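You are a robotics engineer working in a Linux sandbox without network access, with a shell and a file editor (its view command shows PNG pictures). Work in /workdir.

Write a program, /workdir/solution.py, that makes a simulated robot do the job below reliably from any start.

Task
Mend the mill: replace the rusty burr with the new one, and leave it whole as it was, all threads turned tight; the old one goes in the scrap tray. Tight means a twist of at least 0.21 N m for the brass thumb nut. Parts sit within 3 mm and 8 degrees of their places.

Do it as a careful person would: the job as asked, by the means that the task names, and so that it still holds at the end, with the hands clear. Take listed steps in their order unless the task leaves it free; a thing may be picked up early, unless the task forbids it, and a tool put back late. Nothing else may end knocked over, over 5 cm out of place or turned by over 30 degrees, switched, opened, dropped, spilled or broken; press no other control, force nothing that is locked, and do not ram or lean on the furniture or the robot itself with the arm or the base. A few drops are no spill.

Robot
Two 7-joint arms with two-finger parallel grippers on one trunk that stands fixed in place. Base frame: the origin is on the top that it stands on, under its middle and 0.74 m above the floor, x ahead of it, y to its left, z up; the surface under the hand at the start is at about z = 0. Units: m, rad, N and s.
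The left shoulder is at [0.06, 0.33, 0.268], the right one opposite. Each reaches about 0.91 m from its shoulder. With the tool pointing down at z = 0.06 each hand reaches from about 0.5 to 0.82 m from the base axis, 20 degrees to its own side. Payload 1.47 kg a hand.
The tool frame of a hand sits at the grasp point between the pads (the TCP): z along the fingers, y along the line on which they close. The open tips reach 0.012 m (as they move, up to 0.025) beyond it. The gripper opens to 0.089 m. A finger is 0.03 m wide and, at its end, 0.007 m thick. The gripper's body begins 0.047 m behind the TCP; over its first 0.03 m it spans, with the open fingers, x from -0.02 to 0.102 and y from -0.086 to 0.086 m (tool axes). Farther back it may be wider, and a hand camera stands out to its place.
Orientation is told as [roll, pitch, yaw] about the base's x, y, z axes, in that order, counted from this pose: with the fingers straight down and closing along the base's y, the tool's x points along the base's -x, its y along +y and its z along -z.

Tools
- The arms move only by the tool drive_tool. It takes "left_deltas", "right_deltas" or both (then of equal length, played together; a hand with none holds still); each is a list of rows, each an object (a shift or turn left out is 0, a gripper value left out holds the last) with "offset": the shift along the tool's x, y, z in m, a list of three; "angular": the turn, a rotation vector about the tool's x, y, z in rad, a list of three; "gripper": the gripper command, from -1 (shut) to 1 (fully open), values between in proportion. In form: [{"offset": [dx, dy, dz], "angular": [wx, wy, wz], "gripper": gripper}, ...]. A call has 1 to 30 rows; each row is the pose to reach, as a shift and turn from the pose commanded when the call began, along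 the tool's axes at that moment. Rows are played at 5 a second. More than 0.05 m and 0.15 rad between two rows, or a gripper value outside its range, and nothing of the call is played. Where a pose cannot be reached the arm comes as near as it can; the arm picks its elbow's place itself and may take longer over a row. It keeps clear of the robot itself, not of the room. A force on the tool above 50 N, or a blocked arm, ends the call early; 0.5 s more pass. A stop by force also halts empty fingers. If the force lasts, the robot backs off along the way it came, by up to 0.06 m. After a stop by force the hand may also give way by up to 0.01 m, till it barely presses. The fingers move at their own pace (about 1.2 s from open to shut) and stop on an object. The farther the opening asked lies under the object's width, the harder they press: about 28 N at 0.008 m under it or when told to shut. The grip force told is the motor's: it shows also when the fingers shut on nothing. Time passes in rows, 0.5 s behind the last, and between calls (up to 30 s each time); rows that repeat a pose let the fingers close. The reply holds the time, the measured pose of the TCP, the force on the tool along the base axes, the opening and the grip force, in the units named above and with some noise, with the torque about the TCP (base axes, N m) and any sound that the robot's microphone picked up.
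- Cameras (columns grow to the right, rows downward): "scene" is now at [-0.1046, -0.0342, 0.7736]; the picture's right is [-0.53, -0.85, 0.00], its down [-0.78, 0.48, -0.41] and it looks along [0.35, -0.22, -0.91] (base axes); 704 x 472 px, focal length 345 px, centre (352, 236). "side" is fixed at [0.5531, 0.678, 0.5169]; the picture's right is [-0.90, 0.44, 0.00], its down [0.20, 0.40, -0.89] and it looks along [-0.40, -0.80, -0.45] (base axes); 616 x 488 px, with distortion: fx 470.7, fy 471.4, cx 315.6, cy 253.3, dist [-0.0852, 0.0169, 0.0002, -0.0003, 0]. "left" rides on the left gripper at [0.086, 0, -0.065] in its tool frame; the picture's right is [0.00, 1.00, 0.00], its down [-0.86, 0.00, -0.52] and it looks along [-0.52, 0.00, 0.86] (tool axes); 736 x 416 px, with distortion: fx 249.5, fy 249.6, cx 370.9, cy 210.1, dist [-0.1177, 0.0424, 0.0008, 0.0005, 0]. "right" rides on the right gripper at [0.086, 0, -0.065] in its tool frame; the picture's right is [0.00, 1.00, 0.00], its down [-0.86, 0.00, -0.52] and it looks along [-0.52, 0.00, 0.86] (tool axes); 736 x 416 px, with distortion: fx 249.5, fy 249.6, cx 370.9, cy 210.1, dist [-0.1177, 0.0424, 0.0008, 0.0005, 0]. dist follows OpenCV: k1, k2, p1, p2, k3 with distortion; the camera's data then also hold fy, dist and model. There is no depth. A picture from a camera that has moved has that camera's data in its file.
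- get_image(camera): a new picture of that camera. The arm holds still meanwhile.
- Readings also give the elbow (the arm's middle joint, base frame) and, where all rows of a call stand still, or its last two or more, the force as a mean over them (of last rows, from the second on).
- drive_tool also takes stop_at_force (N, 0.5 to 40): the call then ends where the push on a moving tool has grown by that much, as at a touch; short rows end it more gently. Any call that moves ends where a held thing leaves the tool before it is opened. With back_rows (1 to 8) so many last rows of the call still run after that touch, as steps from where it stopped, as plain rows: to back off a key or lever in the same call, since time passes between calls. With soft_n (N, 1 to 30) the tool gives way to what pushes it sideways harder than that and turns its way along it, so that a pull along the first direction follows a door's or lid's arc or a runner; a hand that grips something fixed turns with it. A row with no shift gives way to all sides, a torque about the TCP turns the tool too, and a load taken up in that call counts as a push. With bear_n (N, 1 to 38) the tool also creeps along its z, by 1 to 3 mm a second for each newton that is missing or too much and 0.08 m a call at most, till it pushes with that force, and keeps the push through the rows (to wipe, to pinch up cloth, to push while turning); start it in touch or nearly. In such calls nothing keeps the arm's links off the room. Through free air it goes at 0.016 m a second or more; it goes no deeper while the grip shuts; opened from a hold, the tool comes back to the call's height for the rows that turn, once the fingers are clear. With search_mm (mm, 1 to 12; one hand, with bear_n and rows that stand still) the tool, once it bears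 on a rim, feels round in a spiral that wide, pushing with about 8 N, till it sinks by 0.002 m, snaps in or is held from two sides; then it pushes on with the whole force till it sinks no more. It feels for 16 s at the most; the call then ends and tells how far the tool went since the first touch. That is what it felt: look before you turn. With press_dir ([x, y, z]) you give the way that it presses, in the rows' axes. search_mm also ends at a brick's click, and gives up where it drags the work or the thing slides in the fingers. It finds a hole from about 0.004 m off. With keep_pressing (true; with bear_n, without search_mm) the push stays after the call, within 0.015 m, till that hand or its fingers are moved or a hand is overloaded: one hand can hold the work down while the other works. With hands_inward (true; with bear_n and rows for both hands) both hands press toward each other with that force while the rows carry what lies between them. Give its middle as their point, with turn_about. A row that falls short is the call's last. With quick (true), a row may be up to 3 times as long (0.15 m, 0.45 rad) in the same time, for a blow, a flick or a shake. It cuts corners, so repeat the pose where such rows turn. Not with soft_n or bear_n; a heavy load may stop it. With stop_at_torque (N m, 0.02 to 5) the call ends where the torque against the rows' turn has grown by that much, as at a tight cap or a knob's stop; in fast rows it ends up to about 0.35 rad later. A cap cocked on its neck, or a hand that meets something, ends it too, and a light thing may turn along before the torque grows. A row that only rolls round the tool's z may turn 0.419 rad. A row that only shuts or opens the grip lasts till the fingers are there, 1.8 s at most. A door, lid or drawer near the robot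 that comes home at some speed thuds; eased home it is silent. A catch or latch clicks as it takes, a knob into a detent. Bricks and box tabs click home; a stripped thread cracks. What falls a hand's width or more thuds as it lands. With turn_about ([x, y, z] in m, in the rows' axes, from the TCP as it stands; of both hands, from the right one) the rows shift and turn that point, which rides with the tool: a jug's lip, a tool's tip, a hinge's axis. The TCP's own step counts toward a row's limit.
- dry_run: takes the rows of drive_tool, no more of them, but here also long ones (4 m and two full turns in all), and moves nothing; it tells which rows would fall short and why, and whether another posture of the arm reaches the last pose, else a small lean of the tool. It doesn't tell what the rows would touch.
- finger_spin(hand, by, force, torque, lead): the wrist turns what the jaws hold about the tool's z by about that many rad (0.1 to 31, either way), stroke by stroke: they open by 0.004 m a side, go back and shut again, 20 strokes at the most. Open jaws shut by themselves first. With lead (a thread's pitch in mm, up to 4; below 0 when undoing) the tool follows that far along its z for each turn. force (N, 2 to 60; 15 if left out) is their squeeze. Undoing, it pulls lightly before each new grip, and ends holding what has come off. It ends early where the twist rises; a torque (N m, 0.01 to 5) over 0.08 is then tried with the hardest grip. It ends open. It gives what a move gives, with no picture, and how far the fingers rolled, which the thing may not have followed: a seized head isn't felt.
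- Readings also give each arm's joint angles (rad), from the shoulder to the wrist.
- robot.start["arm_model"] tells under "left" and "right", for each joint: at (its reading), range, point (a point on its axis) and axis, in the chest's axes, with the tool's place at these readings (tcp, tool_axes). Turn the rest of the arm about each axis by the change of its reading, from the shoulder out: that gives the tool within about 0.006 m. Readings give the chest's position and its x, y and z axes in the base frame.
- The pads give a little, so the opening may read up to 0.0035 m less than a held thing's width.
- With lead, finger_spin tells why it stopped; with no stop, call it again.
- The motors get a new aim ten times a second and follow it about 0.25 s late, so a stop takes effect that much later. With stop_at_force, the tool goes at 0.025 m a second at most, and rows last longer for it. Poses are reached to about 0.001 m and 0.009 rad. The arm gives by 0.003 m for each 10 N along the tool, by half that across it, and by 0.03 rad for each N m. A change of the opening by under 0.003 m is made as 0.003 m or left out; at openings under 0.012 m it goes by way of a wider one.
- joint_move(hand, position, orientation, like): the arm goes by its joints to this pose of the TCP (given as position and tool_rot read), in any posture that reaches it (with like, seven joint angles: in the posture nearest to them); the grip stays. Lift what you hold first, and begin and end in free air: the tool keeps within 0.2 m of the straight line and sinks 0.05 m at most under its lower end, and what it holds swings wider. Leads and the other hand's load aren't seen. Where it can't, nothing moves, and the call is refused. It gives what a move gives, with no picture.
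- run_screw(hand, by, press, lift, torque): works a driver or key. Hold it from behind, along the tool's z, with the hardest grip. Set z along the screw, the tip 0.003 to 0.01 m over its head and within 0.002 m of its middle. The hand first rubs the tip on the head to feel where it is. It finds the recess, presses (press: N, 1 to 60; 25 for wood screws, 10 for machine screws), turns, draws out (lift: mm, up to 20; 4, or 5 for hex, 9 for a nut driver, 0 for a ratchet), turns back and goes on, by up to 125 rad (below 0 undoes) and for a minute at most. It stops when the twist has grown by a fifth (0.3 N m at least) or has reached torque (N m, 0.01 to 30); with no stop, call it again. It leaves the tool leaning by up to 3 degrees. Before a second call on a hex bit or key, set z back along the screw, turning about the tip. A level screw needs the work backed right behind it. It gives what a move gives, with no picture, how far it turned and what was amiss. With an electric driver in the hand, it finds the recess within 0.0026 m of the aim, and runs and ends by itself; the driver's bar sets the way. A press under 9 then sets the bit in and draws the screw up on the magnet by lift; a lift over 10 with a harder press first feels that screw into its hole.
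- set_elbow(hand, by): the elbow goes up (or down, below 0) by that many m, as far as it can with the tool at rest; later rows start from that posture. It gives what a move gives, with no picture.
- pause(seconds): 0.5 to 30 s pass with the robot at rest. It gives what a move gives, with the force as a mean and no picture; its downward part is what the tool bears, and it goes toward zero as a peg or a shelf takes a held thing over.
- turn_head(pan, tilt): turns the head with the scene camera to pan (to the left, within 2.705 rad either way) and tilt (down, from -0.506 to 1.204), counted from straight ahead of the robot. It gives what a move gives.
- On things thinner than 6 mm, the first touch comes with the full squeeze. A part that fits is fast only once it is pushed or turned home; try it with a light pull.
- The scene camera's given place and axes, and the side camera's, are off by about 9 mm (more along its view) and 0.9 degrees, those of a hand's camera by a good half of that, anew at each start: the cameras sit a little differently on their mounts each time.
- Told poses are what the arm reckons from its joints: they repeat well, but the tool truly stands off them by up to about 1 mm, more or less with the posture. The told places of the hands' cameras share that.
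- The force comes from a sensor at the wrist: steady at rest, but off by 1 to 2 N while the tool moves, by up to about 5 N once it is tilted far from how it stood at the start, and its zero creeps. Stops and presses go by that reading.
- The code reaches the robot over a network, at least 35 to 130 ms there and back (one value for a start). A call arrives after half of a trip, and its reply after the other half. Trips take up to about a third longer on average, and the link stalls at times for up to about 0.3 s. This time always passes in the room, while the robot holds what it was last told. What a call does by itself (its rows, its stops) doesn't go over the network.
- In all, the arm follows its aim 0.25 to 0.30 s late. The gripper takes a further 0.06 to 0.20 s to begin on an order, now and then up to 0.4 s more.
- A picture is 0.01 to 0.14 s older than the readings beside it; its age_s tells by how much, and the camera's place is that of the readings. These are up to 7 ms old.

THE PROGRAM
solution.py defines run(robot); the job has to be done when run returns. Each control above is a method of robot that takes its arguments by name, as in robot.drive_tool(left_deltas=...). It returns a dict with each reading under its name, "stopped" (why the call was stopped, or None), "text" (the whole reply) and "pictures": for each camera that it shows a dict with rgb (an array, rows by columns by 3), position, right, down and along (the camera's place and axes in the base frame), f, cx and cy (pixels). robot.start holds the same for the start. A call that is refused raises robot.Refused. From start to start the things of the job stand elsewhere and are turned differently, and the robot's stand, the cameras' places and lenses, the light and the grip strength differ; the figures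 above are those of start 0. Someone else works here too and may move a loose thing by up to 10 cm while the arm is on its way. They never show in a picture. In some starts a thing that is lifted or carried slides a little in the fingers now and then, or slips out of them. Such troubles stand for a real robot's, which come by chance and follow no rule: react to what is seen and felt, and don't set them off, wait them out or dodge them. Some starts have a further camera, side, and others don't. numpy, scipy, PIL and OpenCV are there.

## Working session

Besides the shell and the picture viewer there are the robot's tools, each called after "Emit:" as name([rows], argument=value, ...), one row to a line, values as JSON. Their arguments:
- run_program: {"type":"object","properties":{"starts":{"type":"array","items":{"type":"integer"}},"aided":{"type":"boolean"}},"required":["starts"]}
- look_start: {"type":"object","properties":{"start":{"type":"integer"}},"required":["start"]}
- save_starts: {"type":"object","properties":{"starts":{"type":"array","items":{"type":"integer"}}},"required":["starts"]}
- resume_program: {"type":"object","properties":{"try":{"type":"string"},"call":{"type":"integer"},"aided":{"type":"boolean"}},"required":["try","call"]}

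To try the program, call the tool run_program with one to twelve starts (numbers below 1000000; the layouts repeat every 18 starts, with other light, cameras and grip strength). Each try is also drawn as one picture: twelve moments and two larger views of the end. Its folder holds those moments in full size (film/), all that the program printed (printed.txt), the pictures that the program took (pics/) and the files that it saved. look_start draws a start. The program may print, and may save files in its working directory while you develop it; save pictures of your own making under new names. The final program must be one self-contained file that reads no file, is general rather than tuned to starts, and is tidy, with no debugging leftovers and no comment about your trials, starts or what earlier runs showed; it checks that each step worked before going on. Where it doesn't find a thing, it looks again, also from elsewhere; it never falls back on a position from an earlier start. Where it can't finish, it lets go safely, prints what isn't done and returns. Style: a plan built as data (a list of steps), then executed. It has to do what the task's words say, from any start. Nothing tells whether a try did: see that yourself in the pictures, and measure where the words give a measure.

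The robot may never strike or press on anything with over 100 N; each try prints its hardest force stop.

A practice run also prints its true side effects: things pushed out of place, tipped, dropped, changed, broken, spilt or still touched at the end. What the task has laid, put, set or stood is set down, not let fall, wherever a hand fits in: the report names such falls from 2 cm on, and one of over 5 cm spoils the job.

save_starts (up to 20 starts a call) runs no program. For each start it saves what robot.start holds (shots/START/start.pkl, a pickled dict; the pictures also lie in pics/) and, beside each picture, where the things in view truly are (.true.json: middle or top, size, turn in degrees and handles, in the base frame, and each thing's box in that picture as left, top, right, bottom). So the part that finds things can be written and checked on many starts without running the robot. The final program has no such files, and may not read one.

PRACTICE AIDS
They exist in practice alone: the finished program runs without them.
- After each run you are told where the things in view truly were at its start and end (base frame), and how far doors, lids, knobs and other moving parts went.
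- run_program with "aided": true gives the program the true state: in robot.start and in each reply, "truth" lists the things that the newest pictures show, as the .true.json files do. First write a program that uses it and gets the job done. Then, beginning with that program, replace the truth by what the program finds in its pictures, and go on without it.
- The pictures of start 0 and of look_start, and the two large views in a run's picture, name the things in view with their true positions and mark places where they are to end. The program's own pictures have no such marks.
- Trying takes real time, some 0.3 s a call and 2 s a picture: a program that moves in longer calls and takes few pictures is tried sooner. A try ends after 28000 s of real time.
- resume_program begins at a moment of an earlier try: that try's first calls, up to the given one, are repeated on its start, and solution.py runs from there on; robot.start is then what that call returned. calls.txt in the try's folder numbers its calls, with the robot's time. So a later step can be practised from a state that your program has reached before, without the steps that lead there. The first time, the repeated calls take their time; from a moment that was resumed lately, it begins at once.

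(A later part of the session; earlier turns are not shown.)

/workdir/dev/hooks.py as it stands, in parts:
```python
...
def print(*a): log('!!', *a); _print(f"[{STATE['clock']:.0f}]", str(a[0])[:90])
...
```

```bash
cd /workdir && cat src/f_job.py
```

```text
# ------------------------------------------------------------------ the job

SURVEY = [(0.40, -0.25, -0.2), (0.36, -0.5, 0.0), (0.36, 0.05, -0.6)]      # x, y and twist of the survey's views
WIDER_SURVEY = [(0.3, 0.12, -2.2), (0.5, -0.25, -2.2), (0.5, -0.4, 2.2), (0.3, -0.65, 2.2), (0.25, -0.6, 0.0)]
SURVEY_HEIGHT = 0.38
SEEN, SURE = 0.3, 0.42  # how well a fit has to be borne out: where the thing is expected, and anywhere
FAINT = 0.15            # and in the dark of the hopper
STROKE = 5.4            # how far the wrist turns the nut at a time
ADVANCE = PITCH * STROKE / (2 * math.pi)
TIGHT, AMPLE = 0.27, 0.32   # N m: the twist that passes, with a margin over the 0.21 asked, and the one aimed at
HANDOVER = Pose((0.30, -0.17, 0.35), np.array([[0.0, 1, 0], [1, 0, 0], [0, 0, -1]]))        # the crank, upside down
ON_KNOB = Pose((KNOB + 0.016, 0, 0.021), np.array([[0.0, 0, -1], [-1, 0, 0], [0, 1, 0]]))   # the left tool on it
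KNOB_HEIGHT = 0.039


class Job:
    def __init__(self, robot):
        self.robot, self.camera, self.scene = robot, Camera(), Scene()
        self.arm, self.left = Arm(robot, "right"), Arm(robot, "left")

    # ---- moving

    def route(self, goal):
        """Poses round the shoulder to the goal, clear of everything and short of the wall; a part is carried low."""
        scene, arm = self.scene, self.arm
        arc = [pose.at_height(min(arm.aim.p[2], goal.p[2])) if scene.held else pose for pose in arm.arc(goal)]
        floors = [min(CLEAR_OF_PARTS, 0.025 + 0.4 * gap(pose.p, arm.aim.p)) for pose in arc]
        arc = [scene.cleared(pose, arm.opening, floor) for pose, floor in zip(arc, floors)]
        heights = ndimage.maximum_filter1d([pose.p[2] for pose in arc], 3)
        return through([arm.aim, *map(Pose.at_height, arc, heights), scene.drawn_back(goal, arm.opening)])

    def go(self, goal):
        self.arm.glide(self.route(goal))

    def first_in_reach(self, tools):
        """The index of the first of these tool poses that the arm can get to."""
        for k, tool in enumerate(tools[:40]):
            way = approach(tool)
            if self.arm.reaches(self.route(way[0])[::3] + way):
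                return k
        self.straighten()
        raise Setback("the arm cannot get there")

    def straighten(self):
        self.withdraw()
        self.arm.straighten(self.arm.aim)

    # ---- seeing

    def view(self):
        picture = self.robot.get_image(camera="right")["pictures"]["right"]
        return View(self.camera, picture, self.arm.tool, self.arm.opening)

    def views_from(self, tools):
        views = []
        for tool in tools:
            way = self.route(tool)
            if self.arm.reaches(way):
                self.arm.glide(way)
                views.append(self.view())
        return views

    def sweep(self, places):
        """Views from high up; they also show more of the table."""
        self.straighten()
        views = self.views_from([plumb(x, y, SURVEY_HEIGHT, twist) for x, y, twist in places])
        self.scene.table.learn(views, self.scene.bodies())
        return views

    def look_round(self, point, above=0.11):
        """Views of a point from three sides, from as near as is safe."""
        radius, azimuth = np.clip(gap(point, SHOULDER), 0.25, 0.6), bearing(point - SHOULDER)
        tools = [self.scene.cleared(from_polar(radius, azimuth, point[2] + above, twist), self.arm.opening)
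                 for twist in ((-0.8, 0, 0.8) if radius < 0.27 else (-1.6, 0, 1.6))]
        return self.views_from(tools if self.arm.twist < 0 else tools[::-1])

    def candidates(self, thing, views, near):
        """Places where the views suggest that the thing may be: on the table, or on the mill."""
        scene, (_, middle, radius) = self.scene, thing.mark
        places = table_places(0.016 if thing.grips else middle[2], 0.005)
        places = places[scene.table.room(places) > -0.03 - radius]
        for foot in SHOULDERS.values():
            places = places[np.linalg.norm(places - foot, axis=1) > 0.1]
        if thing.grips:
            steps = np.arange(-18, 19) * 0.005
            places = np.vstack([places, grid(steps, steps, np.arange(0.095, 0.19, 0.01)) + scene.where[MILL].p])
        for shape, pose in scene.bodies(thing):
            places = places[shape.distance(pose.to_local(places)) > 0.004]
        doubt = 4 * np.maximum(0, -radius - scene.table.room(places))
        if near is not None:
            doubt += 0.3 * np.linalg.norm((places - near)[:, :2], axis=1)
        places = sightings(views, thing, places, scene.bodies(thing), 3, doubt)
        if thing is NEW_BURR and near is not None and gap(near, scene.where[MILL].p) < 0.07:
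            places.extend(scene.where[MILL].to_world(ring(0.015, 0.125, 3)))    # steel mirrors the dark hopper
        return places

    def identify(self, thing, views, near):
        """Yields the pose and credit of each candidate; one that does not plainly stand is seen from close by."""
        others, guesses = self.scene.bodies(thing), []
        for place in self.candidates(thing, views, near):
            nearest = sorted(views, key=lambda view: np.linalg.norm(view.eye.p - place))[:4]
            pose, credit = recognise(nearest, thing, place, others)
            if pose.tilt < UPRIGHT:
                yield pose, credit if credit > SURE else min(credit, SEEN)
            guesses.append((-credit, pose.to_world(thing.mark[1]) if credit > SEEN else place, pose))
            if credit > SURE:
                break
        for _, place, guess in cheapest(guesses, 2):
            if close := self.look_round(place):
                yield recognise(close, thing, place, others, [guess])

    def search(self, thing, near=None, views=()):
        """Looks for a thing in the given views, round where it was last, round the mill, then all over the table."""
        rounds = [lambda: views, lambda: self.look_round(near, 0.22) if near is not None else (),
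                  lambda: self.look_round(self.scene.where[MILL].p, 0.3), lambda: self.sweep(SURVEY),
                  lambda: self.sweep(WIDER_SURVEY)]
        faint = []
        for seen in filter(None, (look() for look in rounds)):
            for pose, credit in self.identify(thing, seen, near):
                if credit > SEEN:
                    return pose
                if credit > FAINT and pose.p[2] > MILL_TOP:
                    faint.append((-credit, pose))
        if not faint:
            raise Setback(f"the {thing.name} is not to be seen")
        return cheapest(faint)[0][1]

    def find(self, thing):
        if thing not in self.scene.where:
            self.scene.record(thing, self.search(thing, self.scene.lost.get(thing)))
            self.scene.table.learn((), self.scene.bodies())
        return self.scene.where[thing]

    def measure(self, view, thing, play, axes=np.eye(3)):
        scene = self.scene
        others = scene.bodies(thing) + (scene.held.body(view.tool @ scene.in_hand) if scene.held else [])
        return track([view], thing, scene.where[thing], play, others, axes)

    def confirm_mill(self, view, slack=0.0):
        """Measures the mill anew, taking a shift under slack for noise; if it is not there, looks for it."""
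        old = self.scene.where[MILL]
        pose, credit = self.measure(view, MILL, ON_TABLE)
        if credit < SEEN:
            self.scene.move_mill(self.search(MILL, old.p))
            raise Setback("the mill is not where it was")
        if max(apart(pose, old) * np.array([1, 0.06])) > slack:
            self.scene.move_mill(pose)
        return self.scene.where[MILL]

    def confirm(self, thing, least=SEEN):
        """Measures a thing anew where it should be; if it is not there, forgets it."""
        scene, view = self.scene, self.view()
        if scene.on_spindle(thing):
            self.confirm_mill(view, 0.0015)
            pose, credit = self.measure(view, thing, SAGGING if thing is CRANK else ON_SPINDLE, scene.where[thing].R)
        else:
            pose, credit = self.measure(view, thing, ON_TABLE)
        if credit < least * (FAINT / SEEN if scene.on_mill(thing) else 1):
            scene.forget(thing)
            raise Setback(f"the {thing.name} is not where it was")
        scene.record(thing, pose)
        return scene.where[thing]

    def check_hold(self, view):
        """Measures how the part sits in the fingers; a tilt too small to be sure of is left out."""
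        scene = self.scene
        before = view.tool @ scene.in_hand
        pose, credit = track([view], scene.held, before, IN_HAND, (), view.tool.R)
        if np.linalg.norm(between(before.R[:, 2], pose.R[:, 2])) < 0.045:
            pose, credit = track([view], scene.held, before, IN_HAND * (1, 1, 1, 0, 0, 1), (), view.tool.R)
        if credit > SEEN:
            scene.in_hand = view.tool.inverse() @ pose

    # ---- handling

    def close_in(self, thing, tool, grip, by_sight):
        """Feels its way to a grasp, following the thing by sight; tells whether the hand got there."""
        scene, arm, planned = self.scene, self.arm, self.scene.where[thing]
        for stage in (1, 2):
            blind = not by_sight or scene.is_hidden(thing, arm.tool.to_world(self.camera.mount.p))
            pose = planned if blind else self.confirm(thing, SEEN / stage)
            middle = pose.to_world(grip.middle)
            tool = tool.shifted(middle - planned.to_world(grip.middle))
            if (grip.across or math.sin(pose.tilt) > UPRIGHT) and not scene.overreach([tool], arm.opening):
                tool = tool.turned(rotvec(pose.R @ planned.R.T) * UP, middle)
            planned, goal = pose, approach(tool)[stage]
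            if arm.touch(goal, 6, 0.005):
                if apart(arm.tool, goal)[0] > 0.005:
                    return False
                tool = tool.shifted(arm.tool.p - goal.p).advanced(-0.002)
        return True

    def grasp(self, thing, later=None, by_sight=True):
        """Closes the fingers on a thing; a grasp that leans far brings the arm low, so it begins with the elbow up."""
        scene, arm = self.scene, self.arm
        self.find(thing)
        grasps = scene.grasps(thing, later)
        if grasps and grasps[0][0].R[2, 2] > -0.7:
            self.straighten()
        try:
            tool, grip = grasps[self.first_in_reach([tool for tool, _ in grasps])]
        except Setback:
            scene.forget(thing)
            raise
        arm.set_jaws(grip.width + JAW_PLAY)
        self.go(approach(tool)[0])
        if arrived := self.close_in(thing, tool, grip, by_sight):
            arm.set_jaws(0)
        if not arrived or not -grip.slack < arm.opening - grip.width < 0.003:
            scene.missed.append(tool)
            scene.forget(thing)
            raise Setback(f"the fingers did not get hold of the {thing.name}")

    def take(self, thing):
        """Notes that the thing between the fingers now goes with the hand."""
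        scene, arm = self.scene, self.arm
        scene.held, scene.in_hand, arm.hold = thing, arm.tool.inverse() @ scene.where.pop(thing), arm.opening

    def pick(self, thing, later=None):
        scene, arm = self.scene, self.arm
        self.find(thing)
        if thing is NUT and scene.on_mill(NUT) and not scene.on_spindle(NUT):
            self.lay_aside(CRANK)
        self.grasp(thing, later)
        if thing is NUT and scene.on_spindle(NUT):
            self.undo_thread()
        lift = scene.way_out(thing)
        self.take(thing)
        if arm.touch(arm.aim.shifted(lift), 12, 0.005):
            raise Setback(f"the {thing.name} is caught")
        if thing is CRANK and scene.in_hand.tilt < math.pi - OVERTURNED:
            self.turn_over()

    def release(self):
        """Opens the fingers and draws the hand back."""
        scene, arm = self.scene, self.arm
        scene.record(scene.held, arm.tool @ scene.in_hand)
        scene.held = None
        arm.set_jaws(arm.opening + JAW_PLAY)
        arm.follow(through(approach(arm.aim)[::-1], step=0.02))

    def set_down(self, spots):
        """Sets the held thing down, upright if it can be, and sees where it has come to rest."""
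        scene, arm, thing = self.scene, self.arm, self.scene.held
        self.check_hold(self.view())
        tools = scene.placings(spots, arm.opening, arm.twist)
        tool = tools[self.first_in_reach(tools)]
        self.go(tool.raised(0.025))
        if not arm.touch(tool.raised(-0.015), 3):
            raise Setback(f"the {thing.name} did not touch down")
        self.release()
        pose = scene.where[thing]
        if pose.tilt < 0.6:
            scene.record(thing, pose.turned(between(pose.R[:, 2], UP)).at_height(0))
        try:
            self.confirm(thing)
        except Setback:
            self.find(thing)
        if tool.R[2, 2] > -0.95:
            self.straighten()

    def turn_over(self):
        """Has the left hand roll the crank, which hangs upside down, and takes it back upright."""
        scene, left, hold = self.scene, self.left, HANDOVER @ ON_KNOB
        self.check_hold(self.view())
        self.go(HANDOVER @ scene.in_hand.inverse())
        try:
            left.set_jaws(KNOB_HEIGHT + JAW_PLAY)
            left.swing(hold.advanced(-0.08), SURVEY_HEIGHT)
            left.touch(hold, 6, 0.005)
            left.set_jaws(0)
            if abs(left.opening - KNOB_HEIGHT) > 0.004:
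                raise Setback("the left hand did not get hold of the crank")
            self.release()
            scene.forget(CRANK)
            left.hold = left.opening
            left.roll(math.pi, 0.2)
            scene.record(CRANK, left.tool @ ON_KNOB.inverse())
            self.grasp(CRANK, by_sight=False)
            self.take(CRANK)
        finally:
            left.set_jaws(KNOB_HEIGHT + JAW_PLAY)
            left.line(left.aim.advanced(-0.08))
            self.park_left_arm()

    def take_upright(self, thing, later=None):
        """Gets a thing into the hand so that it hangs upright from a plumb tool, by its first grip."""
        scene = self.scene
        for _ in range(5):
            self.pick(thing, later)
            pivot = scene.in_hand.to_world(thing.pivot)
            if math.pi - scene.in_hand.tilt < UPRIGHT and math.hypot(*pivot[:2]) < 0.01 and pivot[2] < 0.027:
                return
            self.set_down(scene.free_spots(self.arm.tool.p))
        raise Setback(f"the {thing.name} will not stand upright")

    def hover(self, goals):
        """Carries the part to just above the spindle, lined up with the handiest of its poses on the mill."""
        scene, above = self.scene, SPINDLE_TOP + 0.012
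        goal = min(goals, key=lambda goal: strain(scene.where[MILL] @ goal @ scene.in_hand.inverse()))
        self.go(scene.where[MILL] @ goal.at_height(above) @ scene.in_hand.inverse())
        view = self.view()
        self.check_hold(view)
        if math.pi - scene.in_hand.tilt > 2 * UPRIGHT:
            raise Setback(f"the {scene.held.name} has tilted in the fingers")
        tool = self.confirm_mill(view) @ goal @ scene.in_hand.inverse()
        self.arm.settle(tool.raised(above - goal.p[2]))
        return tool

    def lower(self, tool, tolerance):
        """Lowers the part till it bears, feeling for the hole if it stays too high."""
        arm = self.arm
        for feel in (True, True, False):
            arm.touch(Pose(np.append(arm.aim.p[:2], tool.p[2] - 0.005), arm.aim.R), 4)
            if arm.tool.p[2] < tool.p[2] + tolerance:
                return
            if feel:
                arm.drive([{}] * 3, bear_n=5, search_mm=3)
        raise Setback(f"the {self.scene.held.name} does not go down")

    def check_seat(self, part):
        self.confirm(part)
        if not self.scene.is_seated(part):
            raise Setback(f"the {part.name} is not in its place")

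    # ---- the thread

    def regrip(self, twist, rise=0.0):
        """Takes the nut anew, with the wrist wound to this twist, and notes that it will move by rise."""
        scene, arm, grip = self.scene, self.arm, NUT.grips[0]
        x, y, z = scene.where[NUT].to_world(grip.middle)
        arm.set_jaws(grip.width + 0.01)
        arm.roll(twist - arm.twist)
        arm.line(plumb(x, y, z + tip_reach(grip.width) - grip.bite, arm.twist))
        arm.set_jaws(0)
        if abs(arm.opening - grip.width) > 0.003:
            scene.forget(NUT)
            raise Setback("the thumb nut is not between the fingers")
        scene.where[NUT] = scene.where[NUT].at_height(np.clip(scene.where[NUT].p[2] + rise, SEAT[NUT], SPINDLE_TOP))

    def is_caught(self):
        """Whether the thread holds the nut against a light, steady pull."""
        height = self.arm.tool.p[2]
        self.arm.drive([{}] * 5, bear_n=5, press_dir=[0, 0, -1])
        return self.arm.tool.p[2] < height + 0.002

    def undo_thread(self):
        """Eases the nut and runs it off; a stroke ends where the nut jams, so that the mill is not turned along."""
        scene, arm = self.scene, self.arm
        for stroke in range(14):
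            start = arm.tool
            if not self.is_caught():
                scene.where[NUT] = scene.where[NUT].shifted(arm.tool.p - start.p)
                return
            self.regrip(-STROKE / 2, ADVANCE)
            eased = 0 if stroke else 0.2
            if eased:
                arm.roll(eased, 0.02)
            near = scene.where[NUT].p[2] > SEAT[NUT] + 7.5 * ADVANCE
            arm.roll(STROKE - eased, 0.2 if near else 0.4, ADVANCE, stop_at_torque=0.12)
        raise Setback("the thumb nut does not come off")

    def offer_nut(self):
        """Presses the nut lightly on the spindle and turns it by a stroke; tells whether the thread has taken it."""
        scene, arm = self.scene, self.arm
        wound = scene.where[MILL].inverse() @ plumb(*scene.where[MILL].p, STROKE / 2) @ scene.in_hand
        tool = self.hover([standing(0, 0, SPINDLE_TOP, wound.yaw)])
        self.lower(tool, 0.002)
        arm.drive([{}] * 5, bear_n=3)
        for angles in np.linspace(0, -STROKE, 41)[1:].reshape(2, -1):
            arm.follow([tool.at_height(arm.aim.p[2]).turned(by * UP, scene.where[MILL].p) for by in angles], bear_n=3)
        return self.is_caught()

    def twist_nut(self):
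        """Turns the nut on in small steps till it is tight, and lets go; returns the most torque it bore at rest."""
        arm, most = self.arm, 0.0
        self.regrip(1.0)
        for step in range(40):
            stopped = arm.roll(-0.02)
            most = max(most, arm.torque)
            runs_free = step > 15 and most < 0.08
            if stopped or runs_free or most > AMPLE:
                break
        arm.set_jaws(0.05)
        return most - arm.torque

    # ---- the steps of the plan

    def park_left_arm(self):
        self.left.swing(from_polar(0.3, 0.62, 0.44, -2.2, shoulder=self.left.shoulder), 0.44)

    def survey(self):
        """Finds the mill, sets the camera's mount right on it, and finds the tray and the new burr."""
        self.scene = scene = Scene()
        arm = self.arm
        arm.line(arm.aim.at_height(max(arm.aim.p[2], SURVEY_HEIGHT)))
        views = self.sweep(SURVEY + (WIDER_SURVEY if self.camera.mount else []))
        mill = spot_mill(views)
        if mill is None:
            raise Setback("the mill is not to be seen")
        arm.set_jaws(0.05)
        for height, twist in ((0.31, 2.0), (0.24, 0.0), (0.205, -2.0)):
            arm.swing(plumb(*mill.p[:2], height, twist), height)
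            views.append(self.view())
            mill = centre_on_nut(views, mill)
            if views[-1].patch("brass", mill.to_world((SEAT[NUT] + 0.011) * UP), 0.016) is None:
                raise Setback("the thumb nut is not to be seen")
        mill, quality = fit(views, whole_mill(mill), mill, ON_TABLE, (), (10, 8, 6, 4, 3, 3, 2, 1.5), calibrate=True)
        if quality < 0.45:
            raise Setback("the mill is not seen clearly")
        scene.where = {MILL: mill} | {part: mill.raised(SEAT[part]) for part in (OLD_BURR, CRANK, NUT)}
        scene.table = Table(views, scene.bodies())
        for thing in (TRAY, NEW_BURR):
            scene.record(thing, self.search(thing, views=views))
        scene.table = Table(views, scene.bodies())

    def lay_aside(self, thing):
        scene = self.scene
        if not scene.on_table(thing):
            self.pick(thing)
            self.set_down(scene.free_spots(self.arm.tool.p))
        if not scene.on_table(thing):
            raise Setback(f"the {thing.name} is not on the table")

    def scrap(self, thing):
        scene = self.scene
        if not scene.in_tray(thing):
            self.take_upright(thing)
            self.go(plumb(*scene.where[TRAY].p[:2], 0.12, 0.0))
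            try:
                self.confirm(TRAY)
            except Setback:
                self.find(TRAY)
            self.set_down([scene.where[TRAY].p + TRAY_FLOOR * UP])
        if not scene.in_tray(thing):
            raise Setback(f"the {thing.name} is not in the tray")

    def seat_burr(self, burr):
        self.take_upright(burr)
        self.lower(self.hover([standing(0, 0, SEAT[burr], k * burr.period) for k in range(6)]), 0.004)
        self.release()
        self.arm.line(self.arm.aim.at_height(0.2))
        self.check_seat(burr)

    def seat_crank(self):
        """Puts the crank on the burr's hexagon and turns both to where the crank stood, taking up the play."""
        scene, arm = self.scene, self.arm
        seat = scene.where[MILL].raised(SEAT[CRANK])
        self.take_upright(CRANK, lambda tool: strain(seat @ scene.where[CRANK].inverse() @ tool))
        offset = wrap(scene.where[NEW_BURR].yaw - scene.where[MILL].yaw, NEW_BURR.period)
        self.lower(self.hover([standing(0, 0, SEAT[CRANK], offset)]), 0.004)
        mill = scene.where[MILL]
        stops = [arm.aim] + [arm.aim.turned((by - offset) * UP, mill.p) for by in (-0.13, 0.10, 0.01)]
        arm.follow(through(stops, angle_step=0.03), stop_at_torque=0.3)
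        scene.record(NEW_BURR, mill.raised(SEAT[NEW_BURR]))
        self.release()
        self.check_seat(CRANK)

    def start_nut(self):
        """Sets the nut on the spindle and turns it till the thread holds it."""
        scene = self.scene
        if scene.on_mill(NUT) and not scene.on_spindle(NUT):
            self.lay_aside(NUT)
        if not scene.is_seated(CRANK):
            self.seat_crank()
        self.take_upright(NUT, lambda tool: 0.12 * abs(to_polar(tool)[3] - STROKE / 2))
        for _ in range(3):
            if self.offer_nut():
                self.release()
                return
        raise Setback("the thread does not take the thumb nut")

    def tighten(self):
        """Runs the nut down till it meets the crank, then twists it tight."""
        scene, arm = self.scene, self.arm
        self.grasp(NUT)
        for _ in range(14):
            self.regrip(STROKE / 2, -ADVANCE)
            near = scene.where[NUT].p[2] < SEAT[NUT] + 2 * ADVANCE
            resists = arm.roll(-STROKE, 0.12 if near else 0.4, -ADVANCE, stop_at_torque=0.1)
            if resists and (borne := self.twist_nut()) > TIGHT:
                print(f"The thumb nut bears {borne:.2f} N m.")
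                arm.line(arm.aim.at_height(0.24))
                return
        raise Setback("the thumb nut does not get tight")

    def inspect(self):
        scene = self.scene
        self.go(plumb(*scene.where[MILL].p[:2], 0.24, 0.0))
        for part in (CRANK, NUT):
            self.check_seat(part)
        if abs(wrap(scene.where[CRANK].yaw - scene.where[MILL].yaw)) > math.radians(8):
            raise Setback("the crank does not stand as it stood")

    def withdraw(self):
        radius, azimuth, *_ = to_polar(self.arm.tool)
        self.go(from_polar(np.clip(radius, 0.32, 0.42), azimuth, SURVEY_HEIGHT, 0.0))

    # ---- when things go wrong

    def empty_hand(self):
        """Gets the hand clear and empty; a part that has slid in the fingers is lowered right where it is."""
        scene, arm = self.scene, self.arm
        if scene.held and not arm.hold:
            arm.set_jaws(0)
            if arm.opening > 0.005:
                arm.touch(arm.aim.at_height(0.02), 3)
            scene.let_slip(arm.tool)
        if not scene.held:
            arm.set_jaws(max(arm.opening + JAW_PLAY, 0.05))
        rise = min(0.05, scene.cleared(arm.aim, arm.opening, 0.025).p[2] - arm.aim.p[2])
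        blocked = rise > 0.001 and arm.touch(arm.aim.raised(rise), 15, 0.005)
        if scene.held and blocked:
            self.release()
        elif scene.held:
            self.set_down(scene.free_spots(arm.tool.p))

    def attempt(self, action, *things):
        """Carries out a step; after a setback it empties the hand, finds what is lost and takes the step up again."""
        for number in range(10):
            try:
                if number:
                    self.empty_hand()
                    for thing in list(self.scene.lost):
                        self.find(thing)
                action(self, *things)
                return True
            except (Setback, self.robot.Refused) as setback:
                print(f"setback: {setback}")
            except Collision as collision:
                print(f"stopping: {collision}")
                break
        return False

    def let_go(self):
        self.scene.lost.clear()
        self.attempt(Job.empty_hand)
        self.attempt(Job.withdraw)


PLAN = [
    ("move the left arm out of the way", Job.park_left_arm),
    ("find the mill, the scrap tray and the new burr", Job.survey),
    ("unscrew the thumb nut and lay it aside", Job.lay_aside, NUT),
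    ("lift the crank off and lay it aside", Job.lay_aside, CRANK),
    ("put the rusty burr in the scrap tray", Job.scrap, OLD_BURR),
    ("put the new burr on the spindle", Job.seat_burr, NEW_BURR),
    ("put the crank back on", Job.seat_crank),
    ("start the thumb nut on its thread", Job.start_nut),
    ("screw the thumb nut tight", Job.tighten),
    ("check that the mill is whole", Job.inspect),
    ("take the hand away", Job.withdraw),
]


def run(robot):
    job = Job(robot)
    for number, (_, action, *things) in enumerate(PLAN):
        if not job.attempt(action, *things):
            job.let_go()
            print("Not done: " + "; ".join(step[0] for step in PLAN[number:]))
            return
    print("The mill is mended.")
```

```bash
cd /workdir && ls; ls -d *052* tries/*052* 2>/dev/null | head -20; cat dev/e15.py; cat dev/mk.sh; cat dev/hooks.py
```

```text
dev
pics
runs
shots
solution.py
src
start0
v

# resume experiment: rebuilds the job from a saved state and goes on with the plan
import os
RESUME = {321: ('043_start321', 'seat_crank', 7, NUT, (0.75, -0.03, 0))}
def run(robot):
    robot = Spy(robot); folder, step, first, lost, near = RESUME[int(os.getcwd().split('start')[-1])]
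    d = pickle.load(open(f'/workdir/runs/{folder}/state_{step}.pkl', 'rb')); job = Job(robot); BY = {t.name: t for t in TN}
    job.camera.mount = Pose(*d['mount']); job.camera.table = d['table']; sc = job.scene
    sc.where = {BY[k]: Pose(*v) for k, v in d['where'].items()}; sc.table.rooms = d['rooms']
    sc.table.seen[:] = 3; sc.table.votes[:] = 3 * (d['rooms'].ravel() > 0)
    sc.where.pop(lost); sc.lost[lost] = np.array(near)
    try:
        job.find(lost)
        for _, action, *things in PLAN[first:]:
            if not job.attempt(action, *things): _print('FAILED', action.__name__); break
    except Exception: log(traceback.format_exc()); _print('EXC', traceback.format_exc()[-300:])
#!/bin/bash
cd /workdir; cat src/[a-f]_*.py "$@" > solution.py; python3 -m pyflakes solution.py 2>/dev/null | head; python3 -c "import ast;ast.parse(open('solution.py').read())"; wc -l solution.py


# ================= development hooks (not part of the final program) =================
import pickle, sys, time, traceback
LOG = open('log.txt', 'w'); TRUTH = {}; STATE = dict(n=0, clock=0.0, last=None, fresh={}); _print = print
TN = {NUT: 'brass thumb nut', CRANK: 'mill crank', OLD_BURR: 'rusty burr', NEW_BURR: 'new burr', MILL: 'coffee mill', TRAY: 'scrap tray'}
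MID = {NUT: (0, 0, 0.0085), CRANK: (0.038, 0, 0.021), OLD_BURR: (0, 0, 0.0285), NEW_BURR: (0, 0, 0.0285), MILL: (0, 0, 0.083), TRAY: (0, 0, 0.0125)}
def log(*a): _print(f"[{STATE['clock']:.0f}]", *a, file=LOG, flush=True)
def print(*a): log('!!', *a); _print(f"[{STATE['clock']:.0f}]", str(a[0])[:90])
def fm(v, k=1, n=0): return '(' + ','.join(f'{x * k:.{n}f}' for x in v) + ')'
def says(th, ps):
    t = STATE['fresh'].get(TN[th]); s = f'{th.name} {fm(ps.p, 1000)} y{math.degrees(ps.yaw):.0f} t{math.degrees(ps.tilt):.0f}'
    if t: s += ' err' + fm(np.r_[(ps.to_world(MID[th]) - t['centre']) * 1000, math.degrees(wrap(ps.yaw - math.radians(t['yaw']), th.period)) if th.period else 0, math.degrees(ps.tilt) - t['tilt']], 1, 1)
    return s
class Spy:
    def __init__(s, robot): s.r = robot; s.start = robot.start; s.Refused = robot.Refused; STATE['last'] = robot.start; s.calls = 0
    def __getattr__(s, name):
        def call(**kw):
            s.calls += 1
            r = getattr(s.r, name)(**kw)
            if name == 'get_image':
                STATE['n'] += 1; STATE['fresh'] = {t['name']: t for t in r.get('truth') or []}; tag = sys._getframe(2).f_code.co_name
                pickle.dump(dict(pic=r['pictures']['right'], last={k: v for k, v in STATE['last'].items() if k != 'pictures'}, truth=r.get('truth')), open(f"x_{STATE['n']:03d}_{tag}.pkl", 'wb'))
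                log(f"  #{s.calls} pic {STATE['n']} {tag}")
            elif name == 'dry_run':
                if 'every row' not in r['text']: log(f'  #{s.calls} dry', r['text'][:170].replace('\n', ' '))
            else:
                STATE['last'] = r; STATE['clock'] = r['clock']; rows = kw.get('right_deltas') or []
                f = sys._getframe(1)
                while f.f_code.co_name in ('drive', 'follow', 'glide'): f = f.f_back
                c = to_polar(Pose(r['right_position'], Rotation.from_euler('xyz', r['right_tool_rot']).as_matrix() @ FINGERS_DOWN))
                log(f"  #{s.calls} {f.f_code.co_name}/{len(rows)} p{fm(r['right_position'], 1000, 1)} tw{c[3]:.2f} ln{fm(c[4:], 1, 2)} F{fm(r['right_force'], 1, 1)} Tz{r['right_torque'][2]} w{r['right_width'] * 1000:.1f} q3={r['right_joint angles'][2]:.1f} e{fm(r['right_elbow'], 100)}", str(r['stopped'] or '').replace('stopped in row', 'S').replace(' (right hand)', '')[:60])
            return r
        return call
def spied(name):
    f = globals()[name]
    def g(views, thing, *a, **k):
        t0 = time.process_time(); pose, credit = f(views, thing, *a, **k); log(f'    {name}', says(thing, pose), f'credit {credit:.2f} {time.process_time() - t0:.1f}s'); return pose, credit
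    globals()[name] = g
spied('track'); spied('recognise')
_attempt = Job.attempt
def attempt(self, action, *things):
    log('==', action.__name__, *[t.name for t in things]); ok = _attempt(self, action, *things)
    if action is Job.survey and ok: log('   ', says(MILL, self.scene.where[MILL]), fm(self.camera.mount.p, 1000, 1))
    pickle.dump(dict(mount=self.camera.mount and (self.camera.mount.p, self.camera.mount.R), table=self.camera.table, where={t.name: (p.p, p.R) for t, p in self.scene.where.items()}, rooms=self.scene.table and self.scene.table.rooms), open(f"state_{action.__name__}.pkl", 'wb'))
    return ok
Job.attempt = attempt
_run = run
def run(robot):
    import os; log(os.getcwd(), os.getpid())
    try: _run(Spy(robot))
    except Exception: log(traceback.format_exc()); _print('EXC', traceback.format_exc()[-300:])
    _print(f"t={STATE['clock']:.0f} pics={STATE['n']} cpu={time.process_time():.0f} mem={__import__('resource').getrusage(0).ru_maxrss >> 10}")
```

```bash
cd /workdir && cat src/e_scene.py; sed -n 90,135p runs/052_start360/calls.txt
```

```text
# ------------------------------------------------------------------ what is where, and where the hand fits

CLEAR_OF_ALL = 0.29     # nothing on the table is taller
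CLEAR_OF_PARTS = 0.065  # no loose part is taller
JAW_PLAY = 0.018        # how much wider than a part the jaws open
WALL = 0.69             # the wall behind the table is no nearer; farther ahead the hand goes only slowly, by feel


def approach(grasp):
    """The poses on the way to a grasp; backwards, they are the way from it."""
    return [grasp.raised(0.04).advanced(-0.08), grasp.raised(0.04), grasp]


def strain(tool):
    """How awkward a tool pose is for the arm."""
    twist, wrist = abs(to_polar(tool)[3]), gap(tool.advanced(-0.25).p, SHOULDER)
    return 0.05 * twist + 2 * max(0, twist - 2.6) + 25 * max(0, 0.21 - wrist, wrist - 0.68)


class Scene:
    """The poses of the things as last seen, the one that the hand holds, and those that are missing."""

    def __init__(self):
        self.where = {}
        self.lost = {}          # where each missing thing was last known to be
        self.held = None        # the thing in the hand,
        self.in_hand = None     # and its pose in the tool frame
        self.missed = []        # tool poses at which a grasp failed
        self.table = Table()

    def bodies(self, *but):
        bodies = [(thing.shape, pose) for thing, pose in self.where.items() if thing not in but]
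        return bodies + ([(SPINDLE, self.where[MILL])] if MILL in self.where and MILL not in but else [])

    def record(self, thing, pose):
        """Notes where a thing is; a part is taken to rest on what it is close to, and to stand if it nearly does."""
        self.where[thing] = pose
        self.lost.pop(thing, None)
        if not thing.grips:
            return
        seated = abs(pose.p[2] - SEAT[thing]) < 0.003
        if self.corners(thing)[:, 2].min() < 0.012:
            self.where[thing] = pose = standing(*pose.p, pose.yaw) if pose.tilt < 2 * UPRIGHT else pose
            self.where[thing] = pose.raised(TRAY_FLOOR * self.in_tray(thing) - self.corners(thing)[:, 2].min())
        elif self.on_spindle(thing) and (seated or thing is not CRANK):
            self.where[thing] = standing(*self.where[MILL].p[:2], SEAT[thing] if seated else pose.p[2], pose.yaw)

    def corners(self, thing):
        return self.where[thing].to_world(thing.shape.corners)

    def forget(self, thing):
        self.lost[thing] = self.where.pop(thing).p

    def let_slip(self, tool):
        """Notes that the held thing has left the hand; over the spindle, the dim rusty burr is expected on its seat."""
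        thing, mill, self.held = self.held, self.where[MILL], None
        if thing is OLD_BURR and gap(tool.p, mill.p) < 0.006:
            self.where[thing] = standing(*mill.p[:2], SEAT[thing], (tool @ self.in_hand).yaw)
        else:
            self.lost[thing] = tool.p * (1, 1, 0)

    def move_mill(self, pose):
        """Takes a new pose of the mill, and of the parts that sit on it."""
        old = self.where[MILL]
        pose = pose.turned((wrap(pose.yaw - old.yaw, MILL.period) + old.yaw - pose.yaw) * UP)
        for thing in [thing for thing in self.where if thing is MILL or self.on_mill(thing)]:
            self.where[thing] = pose @ old.inverse() @ self.where[thing]

    def on_mill(self, thing):
        return self.where[thing].to_world(thing.shape.middle)[2] > MILL_TOP

    def on_spindle(self, thing):
        pose = self.where[thing]
        return gap(pose.p, self.where[MILL].p) < 0.006 and pose.tilt < 2 * UPRIGHT

    def is_seated(self, part):
        return self.on_spindle(part) and abs(self.where[part].p[2] - SEAT[part]) < 0.001

    def in_tray(self, thing):
        middle = self.where[thing].to_world(thing.shape.middle)
        return TRAY in self.where and bool((abs(self.where[TRAY].to_local(middle)) < (0.05, 0.04, 0.04)).all())

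    def on_table(self, thing):
        """Whether a thing rests on the bare table, out of the way."""
        corners = self.corners(thing)
        return corners[:, 2].min() < 0.003 and clearance(corners + 0.02 * UP, self.bodies(thing)) > 0.008

    def is_hidden(self, thing, eye):
        """Whether other things cover most of a thing as seen from eye."""
        corners = self.corners(thing)
        covers = [shape.hides(pose.to_local(corners), pose.to_local(eye)) for shape, pose in self.bodies(thing)]
        return np.any(covers, axis=0).mean() > 0.7

    def way_out(self, thing):
        """The shift that lifts a thing free: off the spindle, or out of the hopper and away from what is in it."""
        pose = self.where[thing]
        if not self.on_mill(thing):
            return 0.03 * UP
        aside = (pose.p - self.where[MILL].p) * (1, 1, 0)
        rise = max(0.02, SPINDLE_TOP + 0.01 - pose.p[2])
        return rise * UP + (0.02 * unit(aside) if np.linalg.norm(aside) > 0.015 else 0)

    def hand(self, tool, opening):
        """Points of the hand and of what it holds."""
        load = [self.in_hand.to_world(self.held.shape.corners)] if self.held else []
        return tool.to_world(np.vstack([finger_points(round(opening, 3)), WRIST] + load))

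    def overreach(self, tools, opening):
        """How far the hand gets past where the wall may be, at the worst of these tool poses."""
        return max(0, *(self.hand(tool, opening)[:, 0].max() - WALL for tool in tools))

    def drawn_back(self, tool, opening):
        return tool.shifted(-self.overreach([tool], opening) * level(0))

    def cleared(self, tool, opening, floor=CLEAR_OF_PARTS):
        """The tool pose, short of the wall and raised till the hand is above the floor and well clear of everything."""
        tool = self.drawn_back(tool, opening)
        points = self.hand(tool, opening)
        rise = max(0, (np.where(self.table.room(points) < 0.005, CLEAR_OF_ALL, floor) - points[:, 2]).max())
        while clearance(points + rise * UP, self.bodies()) < 0.025:
            rise += 0.01
        return tool.raised(rise)

    def crowding(self, tool, opening, others):
        """What it costs that the hand comes close to things, known or not, at a pose and on the way to it."""
        way, fingers = approach(tool), finger_points(opening)
        points = np.vstack([pose.to_world(WRIST) for pose in way]
                           + [pose.to_world(fingers) for pose in (way[1].advanced(-0.03), way[1], tool.raised(0.025))])
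        space = clearance(points, others)
        room = np.where((points[:, 2] < CLEAR_OF_ALL) & (points[:, 0] < WALL), self.table.room(points), 0.1).min()
        return 15 * max(0, 0.02 - space) + 300 * max(0, 0.003 - space) + 10 * max(0, 0.03 - room) + 40 * max(0, -room)

    @staticmethod
    def closings(grip, pose):
        """The lines on which the fingers can close on a grip."""
        R = turn(pose.yaw * UP) if pose.tilt < UPRIGHT else pose.R
        if grip.across:
            lines = [side * R @ grip.across for side in (1, -1)]
        else:
            first = unit(np.cross(UP, R[:, 2])) if abs(R[2, 2]) < 0.999 else R[:, 0]
            lines = [turn(angle * R[:, 2]) @ first for angle in np.arange(24) * math.pi / 12]
        return [line for line in lines if abs(line[2]) < 0.4]

    def grasps(self, thing, later=None):
        """Tool poses and grips by which to take a thing, best first: plumb if it stands, else leaning to right it.

        later(tool), if given, tells what a grasp of the standing thing will cost where the thing is to go.
        """
        pose, others, found, ranked = self.where[thing], self.bodies(thing), [], []
        near = [body for body in self.bodies() if gap(body[1].p, pose.p) < 0.2]
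        for grip in thing.grips:
            for line, lean in itertools.product(self.closings(grip, pose), np.arange(-6, 7) * 0.15):
                z = turn(lean * line) @ unit(line * line[2] - UP)
                tool = Pose(pose.to_world(grip.middle), np.column_stack([np.cross(line, z), line, z]))
                tool = tool.advanced(grip.bite - tip_reach(grip.width))
                fits = PALM.distance(tool.to_local(self.corners(thing))).min() > 0.004
                if fits and not self.overreach(approach(tool), grip.width + JAW_PLAY):
                    cost = grip.cost + strain(tool) + self.grasp_cost(thing, grip, tool, lean, later)
                    found.append((cost, tool, grip))
        for cost, tool, grip in cheapest(found, 120):
            if ranked and cost > cheapest(ranked, 12)[-1][0] and len(ranked) >= 12:
                break
            more, tool = self.eased(tool, grip, near)
            ranked.append((cost + more + self.hazard(tool, grip, others), tool, grip))
        if pose.p[0] > WALL - 0.1:
            ranked += [(grip.cost + self.hazard(tool, grip, others), tool, grip) for tool, grip in self.scoops(thing)]
        return [entry[1:] for entry in cheapest(ranked)]

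    def scoops(self, thing):
        """Grasps of a thing that may lie against the wall: leaning far, and with no part of the hand beyond it."""
        corners = self.corners(thing)
        middle = (corners.min(0) + corners.max(0)) / 2
        for way in (0, -0.15, 0.15):
            tool = Pose(middle, turn(way * UP) @ turn((0, -1, 0)) @ turn(math.pi * UP) @ FINGERS_DOWN)
            width = round(min(np.ptp(corners @ tool.R[:, 1]), WIDE_OPEN - JAW_PLAY), 3)
            points = self.hand(tool, width + JAW_PLAY)
            tool = tool.shifted((corners[:, 0].max() - points[:, 0].max()) * level(way))
            grip = Grip(self.where[thing].to_local(middle), width, 0, cost=2 + abs(way), slack=width - 0.008)
            yield tool.raised(0.002 - points[:, 2].min()), grip

    def hazard(self, tool, grip, others):
        """What it costs that a grasp is cramped, or like one that has failed."""
        like = sum(ramp(apart(tool, miss)[1], 0.8, 0) for miss in self.missed if gap(tool.p, miss.p) < 0.03)
        return 0.6 * like + self.crowding(tool, grip.width + JAW_PLAY, others)

    def grasp_cost(self, thing, grip, tool, lean, later):
        """What a grasp leaves to be done before the thing can be carried upright to its goal."""
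        pose, second = self.where[thing], grip is not thing.grips[0]
        if pose.tilt < UPRIGHT:
            return 0.7 * second + (later(tool) if later else 0) + (0.8 + abs(lean) if lean else 0)
        axis = tool.R.T @ pose.R[:, 2]
        slant, cost = math.acos(np.clip(-axis[2], -1, 1)), abs(tool.R[2, 1]) + 0.3 * lean ** 2
        if pose.tilt > OVERTURNED and thing is CRANK:
            return cost + 3 * second + math.pi - slant
        slant -= thing.lying * (pose.tilt > OVERTURNED)
        most = 0.55 if axis[0] < -0.01 else 1.1     # the tool cannot lean far with its camera underneath
        return cost + 0.7 * (second != (pose.tilt > 1)) + 0.3 * slant + 4 * max(0, slant - most)

    def eased(self, tool, grip, bodies):
        """Draws a grasp back, or to the pads' edge, as far as the fingers need; returns the cost and the pose."""
        fingers, options = np.vstack([finger_points(grip.width + more) for more in (0.002, JAW_PLAY)]), []
        jaws = slab(None, -0.03, tip_reach(grip.width), 0.016, (grip.width + JAW_PLAY) / 2 + 0.007)
        rim = self.where[TRAY].to_world(TRAY_RIM)
        for side, back in sorted(grid((0, -0.006, 0.006, -0.011, 0.011), np.arange(0, grip.bite, 0.002)).tolist(),
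                                 key=lambda shift: abs(shift[0]) + shift[1]):
            pose = tool @ Pose((side, 0, -back))
            points = pose.to_world(fingers)
            pinch = -jaws.distance(pose.to_local(rim)).min()
            lack = max(0, 0.0004 - clearance(points, bodies), 0.0015 - points[:, 2].min(), 3 * pinch)
            options.append((50 * (abs(side) + back) + 300 * lack, pose))
            if not lack:
                break
        return cheapest(options)[0]

    def free_spots(self, near):
        """A few places on the table with much room round them, within easy reach; right below, if that will do."""
        places = table_places(0.012, 0.02)
        places = places[abs(np.linalg.norm(places - SHOULDER, axis=1) - 0.41) < 0.12]
        inland, distance = self.table.room(places), np.linalg.norm(places - near, axis=1)
        room = np.min([inland] + [shape.distance(pose.to_local(places)) for shape, pose in self.bodies()], axis=0)
        score = np.minimum(room, 0.13) + 0.3 * np.minimum(inland, 0.25) - 0.1 * distance
        score += (room > 0.07) * (np.linalg.norm((places - near)[:, :2], axis=1) < 0.015)
        spots = []
        for _ in range(4):
            spots.append(places[score.argmax()] * (1, 1, 0))
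            score[np.linalg.norm(places - spots[-1], axis=1) < 0.08] = -1
        return spots

    def placings(self, spots, opening, wound):
        """Tool poses that set the held thing down on a spot, best first: upright, and the wrist wound as it is."""
        thing, others, found = self.held, self.bodies(), []
        righting = between(self.in_hand.R[:, 2], -UP)
        slant, wide = np.linalg.norm(righting), round(opening + JAW_PLAY, 3)
        rests = [(0, 0), (0.18, 0.3), (0.36, 0.6), (max(0, slant - 1.15), 3), (slant, 3.5)]
        if thing is not CRANK or abs(self.in_hand.R[1, 0]) > 0.8:
            rests += [(thing.lying + more, 2 + 2 * abs(more)) for more in (0, -0.15, 0.15)]
        for (rest, cost), (rank, spot), twist in itertools.product(rests, enumerate(spots), np.arange(-7, 8) * 0.37):
            if not -UPRIGHT * max(1, rest) < slant - rest < 1.2:
                continue
            tool = plumb(*spot, twist) @ Pose(R=turn(unit(righting) * (slant - rest)))
            part = tool @ self.in_hand
            tool = tool.shifted((spot - part.to_world(thing.shape.middle)) * (1, 1, 0))
            tool = tool.raised(spot[2] - part.to_world(thing.shape.corners)[:, 2].min())
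            fall = max(0, spot[2] - self.hand(tool, opening)[:, 2].min())
            outward = level(bearing(spot - SHOULDER))
            cost += 0.1 * rank + 40 * fall + 5 * (fall > 0.014) + 0.3 * (slant - rest) ** 2 + strain(tool)
            cost += 0.4 * max(0, tool.R[:, 2] @ outward) - 0.3 * part.R[:, 2] @ outward
            winding = abs(twist) - 1.5 if thing is CRANK else (twist - wound) * (slant < UPRIGHT)
            found.append((cost + 0.1 * abs(winding), tool.raised(fall)))
        ranked = [(cost + self.crowding(tool, wide, others), tool) for cost, tool in cheapest(found, 150)
                  if not self.overreach(approach(tool), wide)]
        return [tool for _, tool in cheapest(ranked)]
90 190.0 s get_image
91 194.1 s drive_tool
92 194.2 s get_image
93 196.8 s drive_tool
94 198.2 s drive_tool
95 200.4 s drive_tool
96 200.4 s get_image
97 201.2 s dry_run
98 204.9 s drive_tool
99 207.6 s drive_tool
100 208.8 s drive_tool
101 210.6 s drive_tool
102 210.6 s get_image
103 211.1 s dry_run
104 211.2 s dry_run
105 211.2 s dry_run
106 211.3 s dry_run
107 211.4 s dry_run
108 211.4 s dry_run
109 211.5 s dry_run
110 211.6 s dry_run
111 211.6 s dry_run
112 211.7 s dry_run
113 211.8 s dry_run
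114 211.8 s dry_run
115 211.9 s dry_run
116 212.0 s dry_run
117 212.0 s dry_run
118 212.1 s dry_run
119 212.2 s dry_run
120 212.2 s dry_run
121 212.3 s dry_run
122 212.4 s dry_run
123 213.2 s drive_tool
124 214.6 s drive_tool
125 214.6 s dry_run
126 214.7 s dry_run
127 214.7 s dry_run
128 214.8 s dry_run
129 214.9 s dry_run
130 214.9 s dry_run
131 215.7 s drive_tool
132 216.9 s drive_tool
133 217.0 s dry_run
134 217.0 s dry_run
135 217.1 s dry_run
```

```bash
cd /workdir && cat > dev/e16.py <<'EOF'


def run(robot):
    def show(tag, r):
        print(tag, {k: r.get(k) for k in ('right_position', 'right_tool_rot', 'right_joint angles', 'right_elbow', 'stopped')})
    s = robot.start
    show('start', s)
    print('left', s['left_position'], s['left_joint angles'], s['left_elbow'], s.get('head pan, tilt'))
    for name, off in (('up', [0, 0, -0.02]), ('x+', [0.02, 0, 0]), ('x-', [-0.02, 0, 0]), ('y+', [0, 0.02, 0]), ('y-', [0, -0.02, 0])):
        print(name, robot.dry_run(right_deltas=[{"offset": off}])["text"][:420])
    r = robot.drive_tool(right_deltas=[{"offset": [0, 0, -0.02]}, {"offset": [0, 0, -0.04]}])
    print(r["text"][:400]); show('after', r)
    if 'arm_model' in s:
        print([(j['range']) for j in s['arm_model']['right']['joints']] if 'joints' in s['arm_model']['right'] else s['arm_model']['right'])
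EOF
dev/mk.sh dev/e16.py
```

```text
1697 solution.py
```

Emit:
resume_program(try="052_start360", call=101)

```text
start 360: the program ran to its end; ended at 212 s after 6 calls; force stops 0; side effects: none; picture: runs/053_start360/film.png
truly, at the start (base frame, m): coffee mill middle [0.198, -0.071, 0.083], turned -47.0 degrees; new burr middle [0.274, -0.233, 0.029], turned -103.0 degrees; mill crank middle [0.225, -0.099, 0.161], turned -47.0 degrees; brass thumb nut middle [0.198, -0.071, 0.162], turned -47.0 degrees; rusty burr middle [0.198, -0.071, 0.123], turned -47.0 degrees; scrap top [0.24, -0.49, 0.004], turned -90.0 degrees; leaflet middle [0.533, 0.096, 0.133], turned -97.0 degrees; scrap tray middle [0.24, -0.49, 0.013], turned -90.0 degrees
truly, at the end (base frame, m): coffee mill middle [0.198, -0.071, 0.083], turned -46.0 degrees; new burr middle [0.274, -0.233, 0.029], turned -103.0 degrees; mill crank middle [0.25, 0.16, 0.021], turned -26.0 degrees; brass thumb nut middle [0.391, -0.34, 0.009], turned -161.0 degrees; rusty burr middle [0.198, -0.071, 0.123], turned -46.0 degrees; scrap top [0.24, -0.49, 0.004], turned -90.0 degrees; leaflet middle [0.533, 0.096, 0.133], turned -97.0 degrees
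start {'right_position': [0.2063, 0.1815, 0.1459], 'right_tool_rot': [0.009, -0.092, -0.463], 'right_joint angles': [0.607, 0.415, 0.81, 1.885, -0.459, 1.028, -1.052], 'right_elbow': [0.1631, -0.212, 0.521], 'stopped': None}
left [0.3037, 0.5043, 0.4401] [-0.106, -0.559, -0.316, 1.901, -0.169, 1.775, -1.991] [-0.0541, 0.3342, 0.5431] None
up right hand would fall short: row 1 (row 1: the arm would meet the other arm; short by 0.017 m and 0.0 rad; no clear posture reaches the last pose from here; it does with the tool turned by [0.122, 0.227, 0.0] rad about the base axes)
x+ right hand would fall short: row 1 (row 1: the arm would meet the other arm; short by 0.016 m and 0.0 rad; no clear posture reaches the last pose from here; it does with the tool turned by [-0.244, -0.087, -0.017] rad about the base axes)
x- every row is in reach
y+ every row is in reach
y- every row is in reach
clock: 211.5
left_position: [0.3037, 0.5044, 0.4402]
left_tool_rot: [0.002, 0.0, 1.562]
left_force: [0.1, -0.4, 0.0]
left_torque: [0.06, 0.0, 0.0]
left_width: 0.089
left_gripper_force: 0.0
left_joint angles: [-0.106, -0.559, -0.316, 1.901, -0.169, 1.775, -1.991]
left_elbow: [-0.0541, 0.3342, 0.5431]
right_position: [0.2062, 0.1817, 0.1476]
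right_tool_rot: [0.007, -0.094, -0.462]
right_force: [-0.3
after {'right_position': [0.2062, 0.1817, 0.1476], 'right_tool_rot': [0.007, -0.094, -0.462], 'right_joint angles': [0.606, 0.414, 0.812, 1.881, -0.456, 1.033, -1.054], 'right_elbow': [0.162, -0.2131, 0.5221], 'stopped': None}
{'at': [-1.03777, -0.42516, 0.38066, 2.13192, 0.15621, 1.40883, 2.4281], 'range': [[-3.05433, 3.05433], [-2.02458, 2.05949], [-3.05433, 3.05433], [-0.05236, 3.15905], [-3.05433, 3.05433], [-1.65806, 3.10669], [-3.05433, 3.05433]], 'point': [[0.06, -0.33, 0.0], [0.06, -0.33, 0.0], [-0.0014, -0.2259, 0.267], [0.0379, -0.2542, 0.2871], [0.3107, -0.4744, 0.3077], [0.3107, -0.4744, 0.3077], [0.3683, -0.5242, 0.2107]], 'axis': [[0.0, 0.0, 1.0], [0.8613, 0.5082, 0.0], [-0.2096, 0.3552, 0.911], [0.6276, 0.7633, -0.1532], [0.7463, -0.6459, -0.1605], [0.6544, 0.7561, 0.0003], [0.0008, -0.0003, -1.0]], 'slides': [False, False, False, False, False, False, False], 'tcp': [0.3684, -0.5242, 0.0609], 'tool_axes': [[-1.0, 0.0, -0.0008], [0.0, 1.0, -0.0003], [0.0008, -0.0003, -1.0]]}
```

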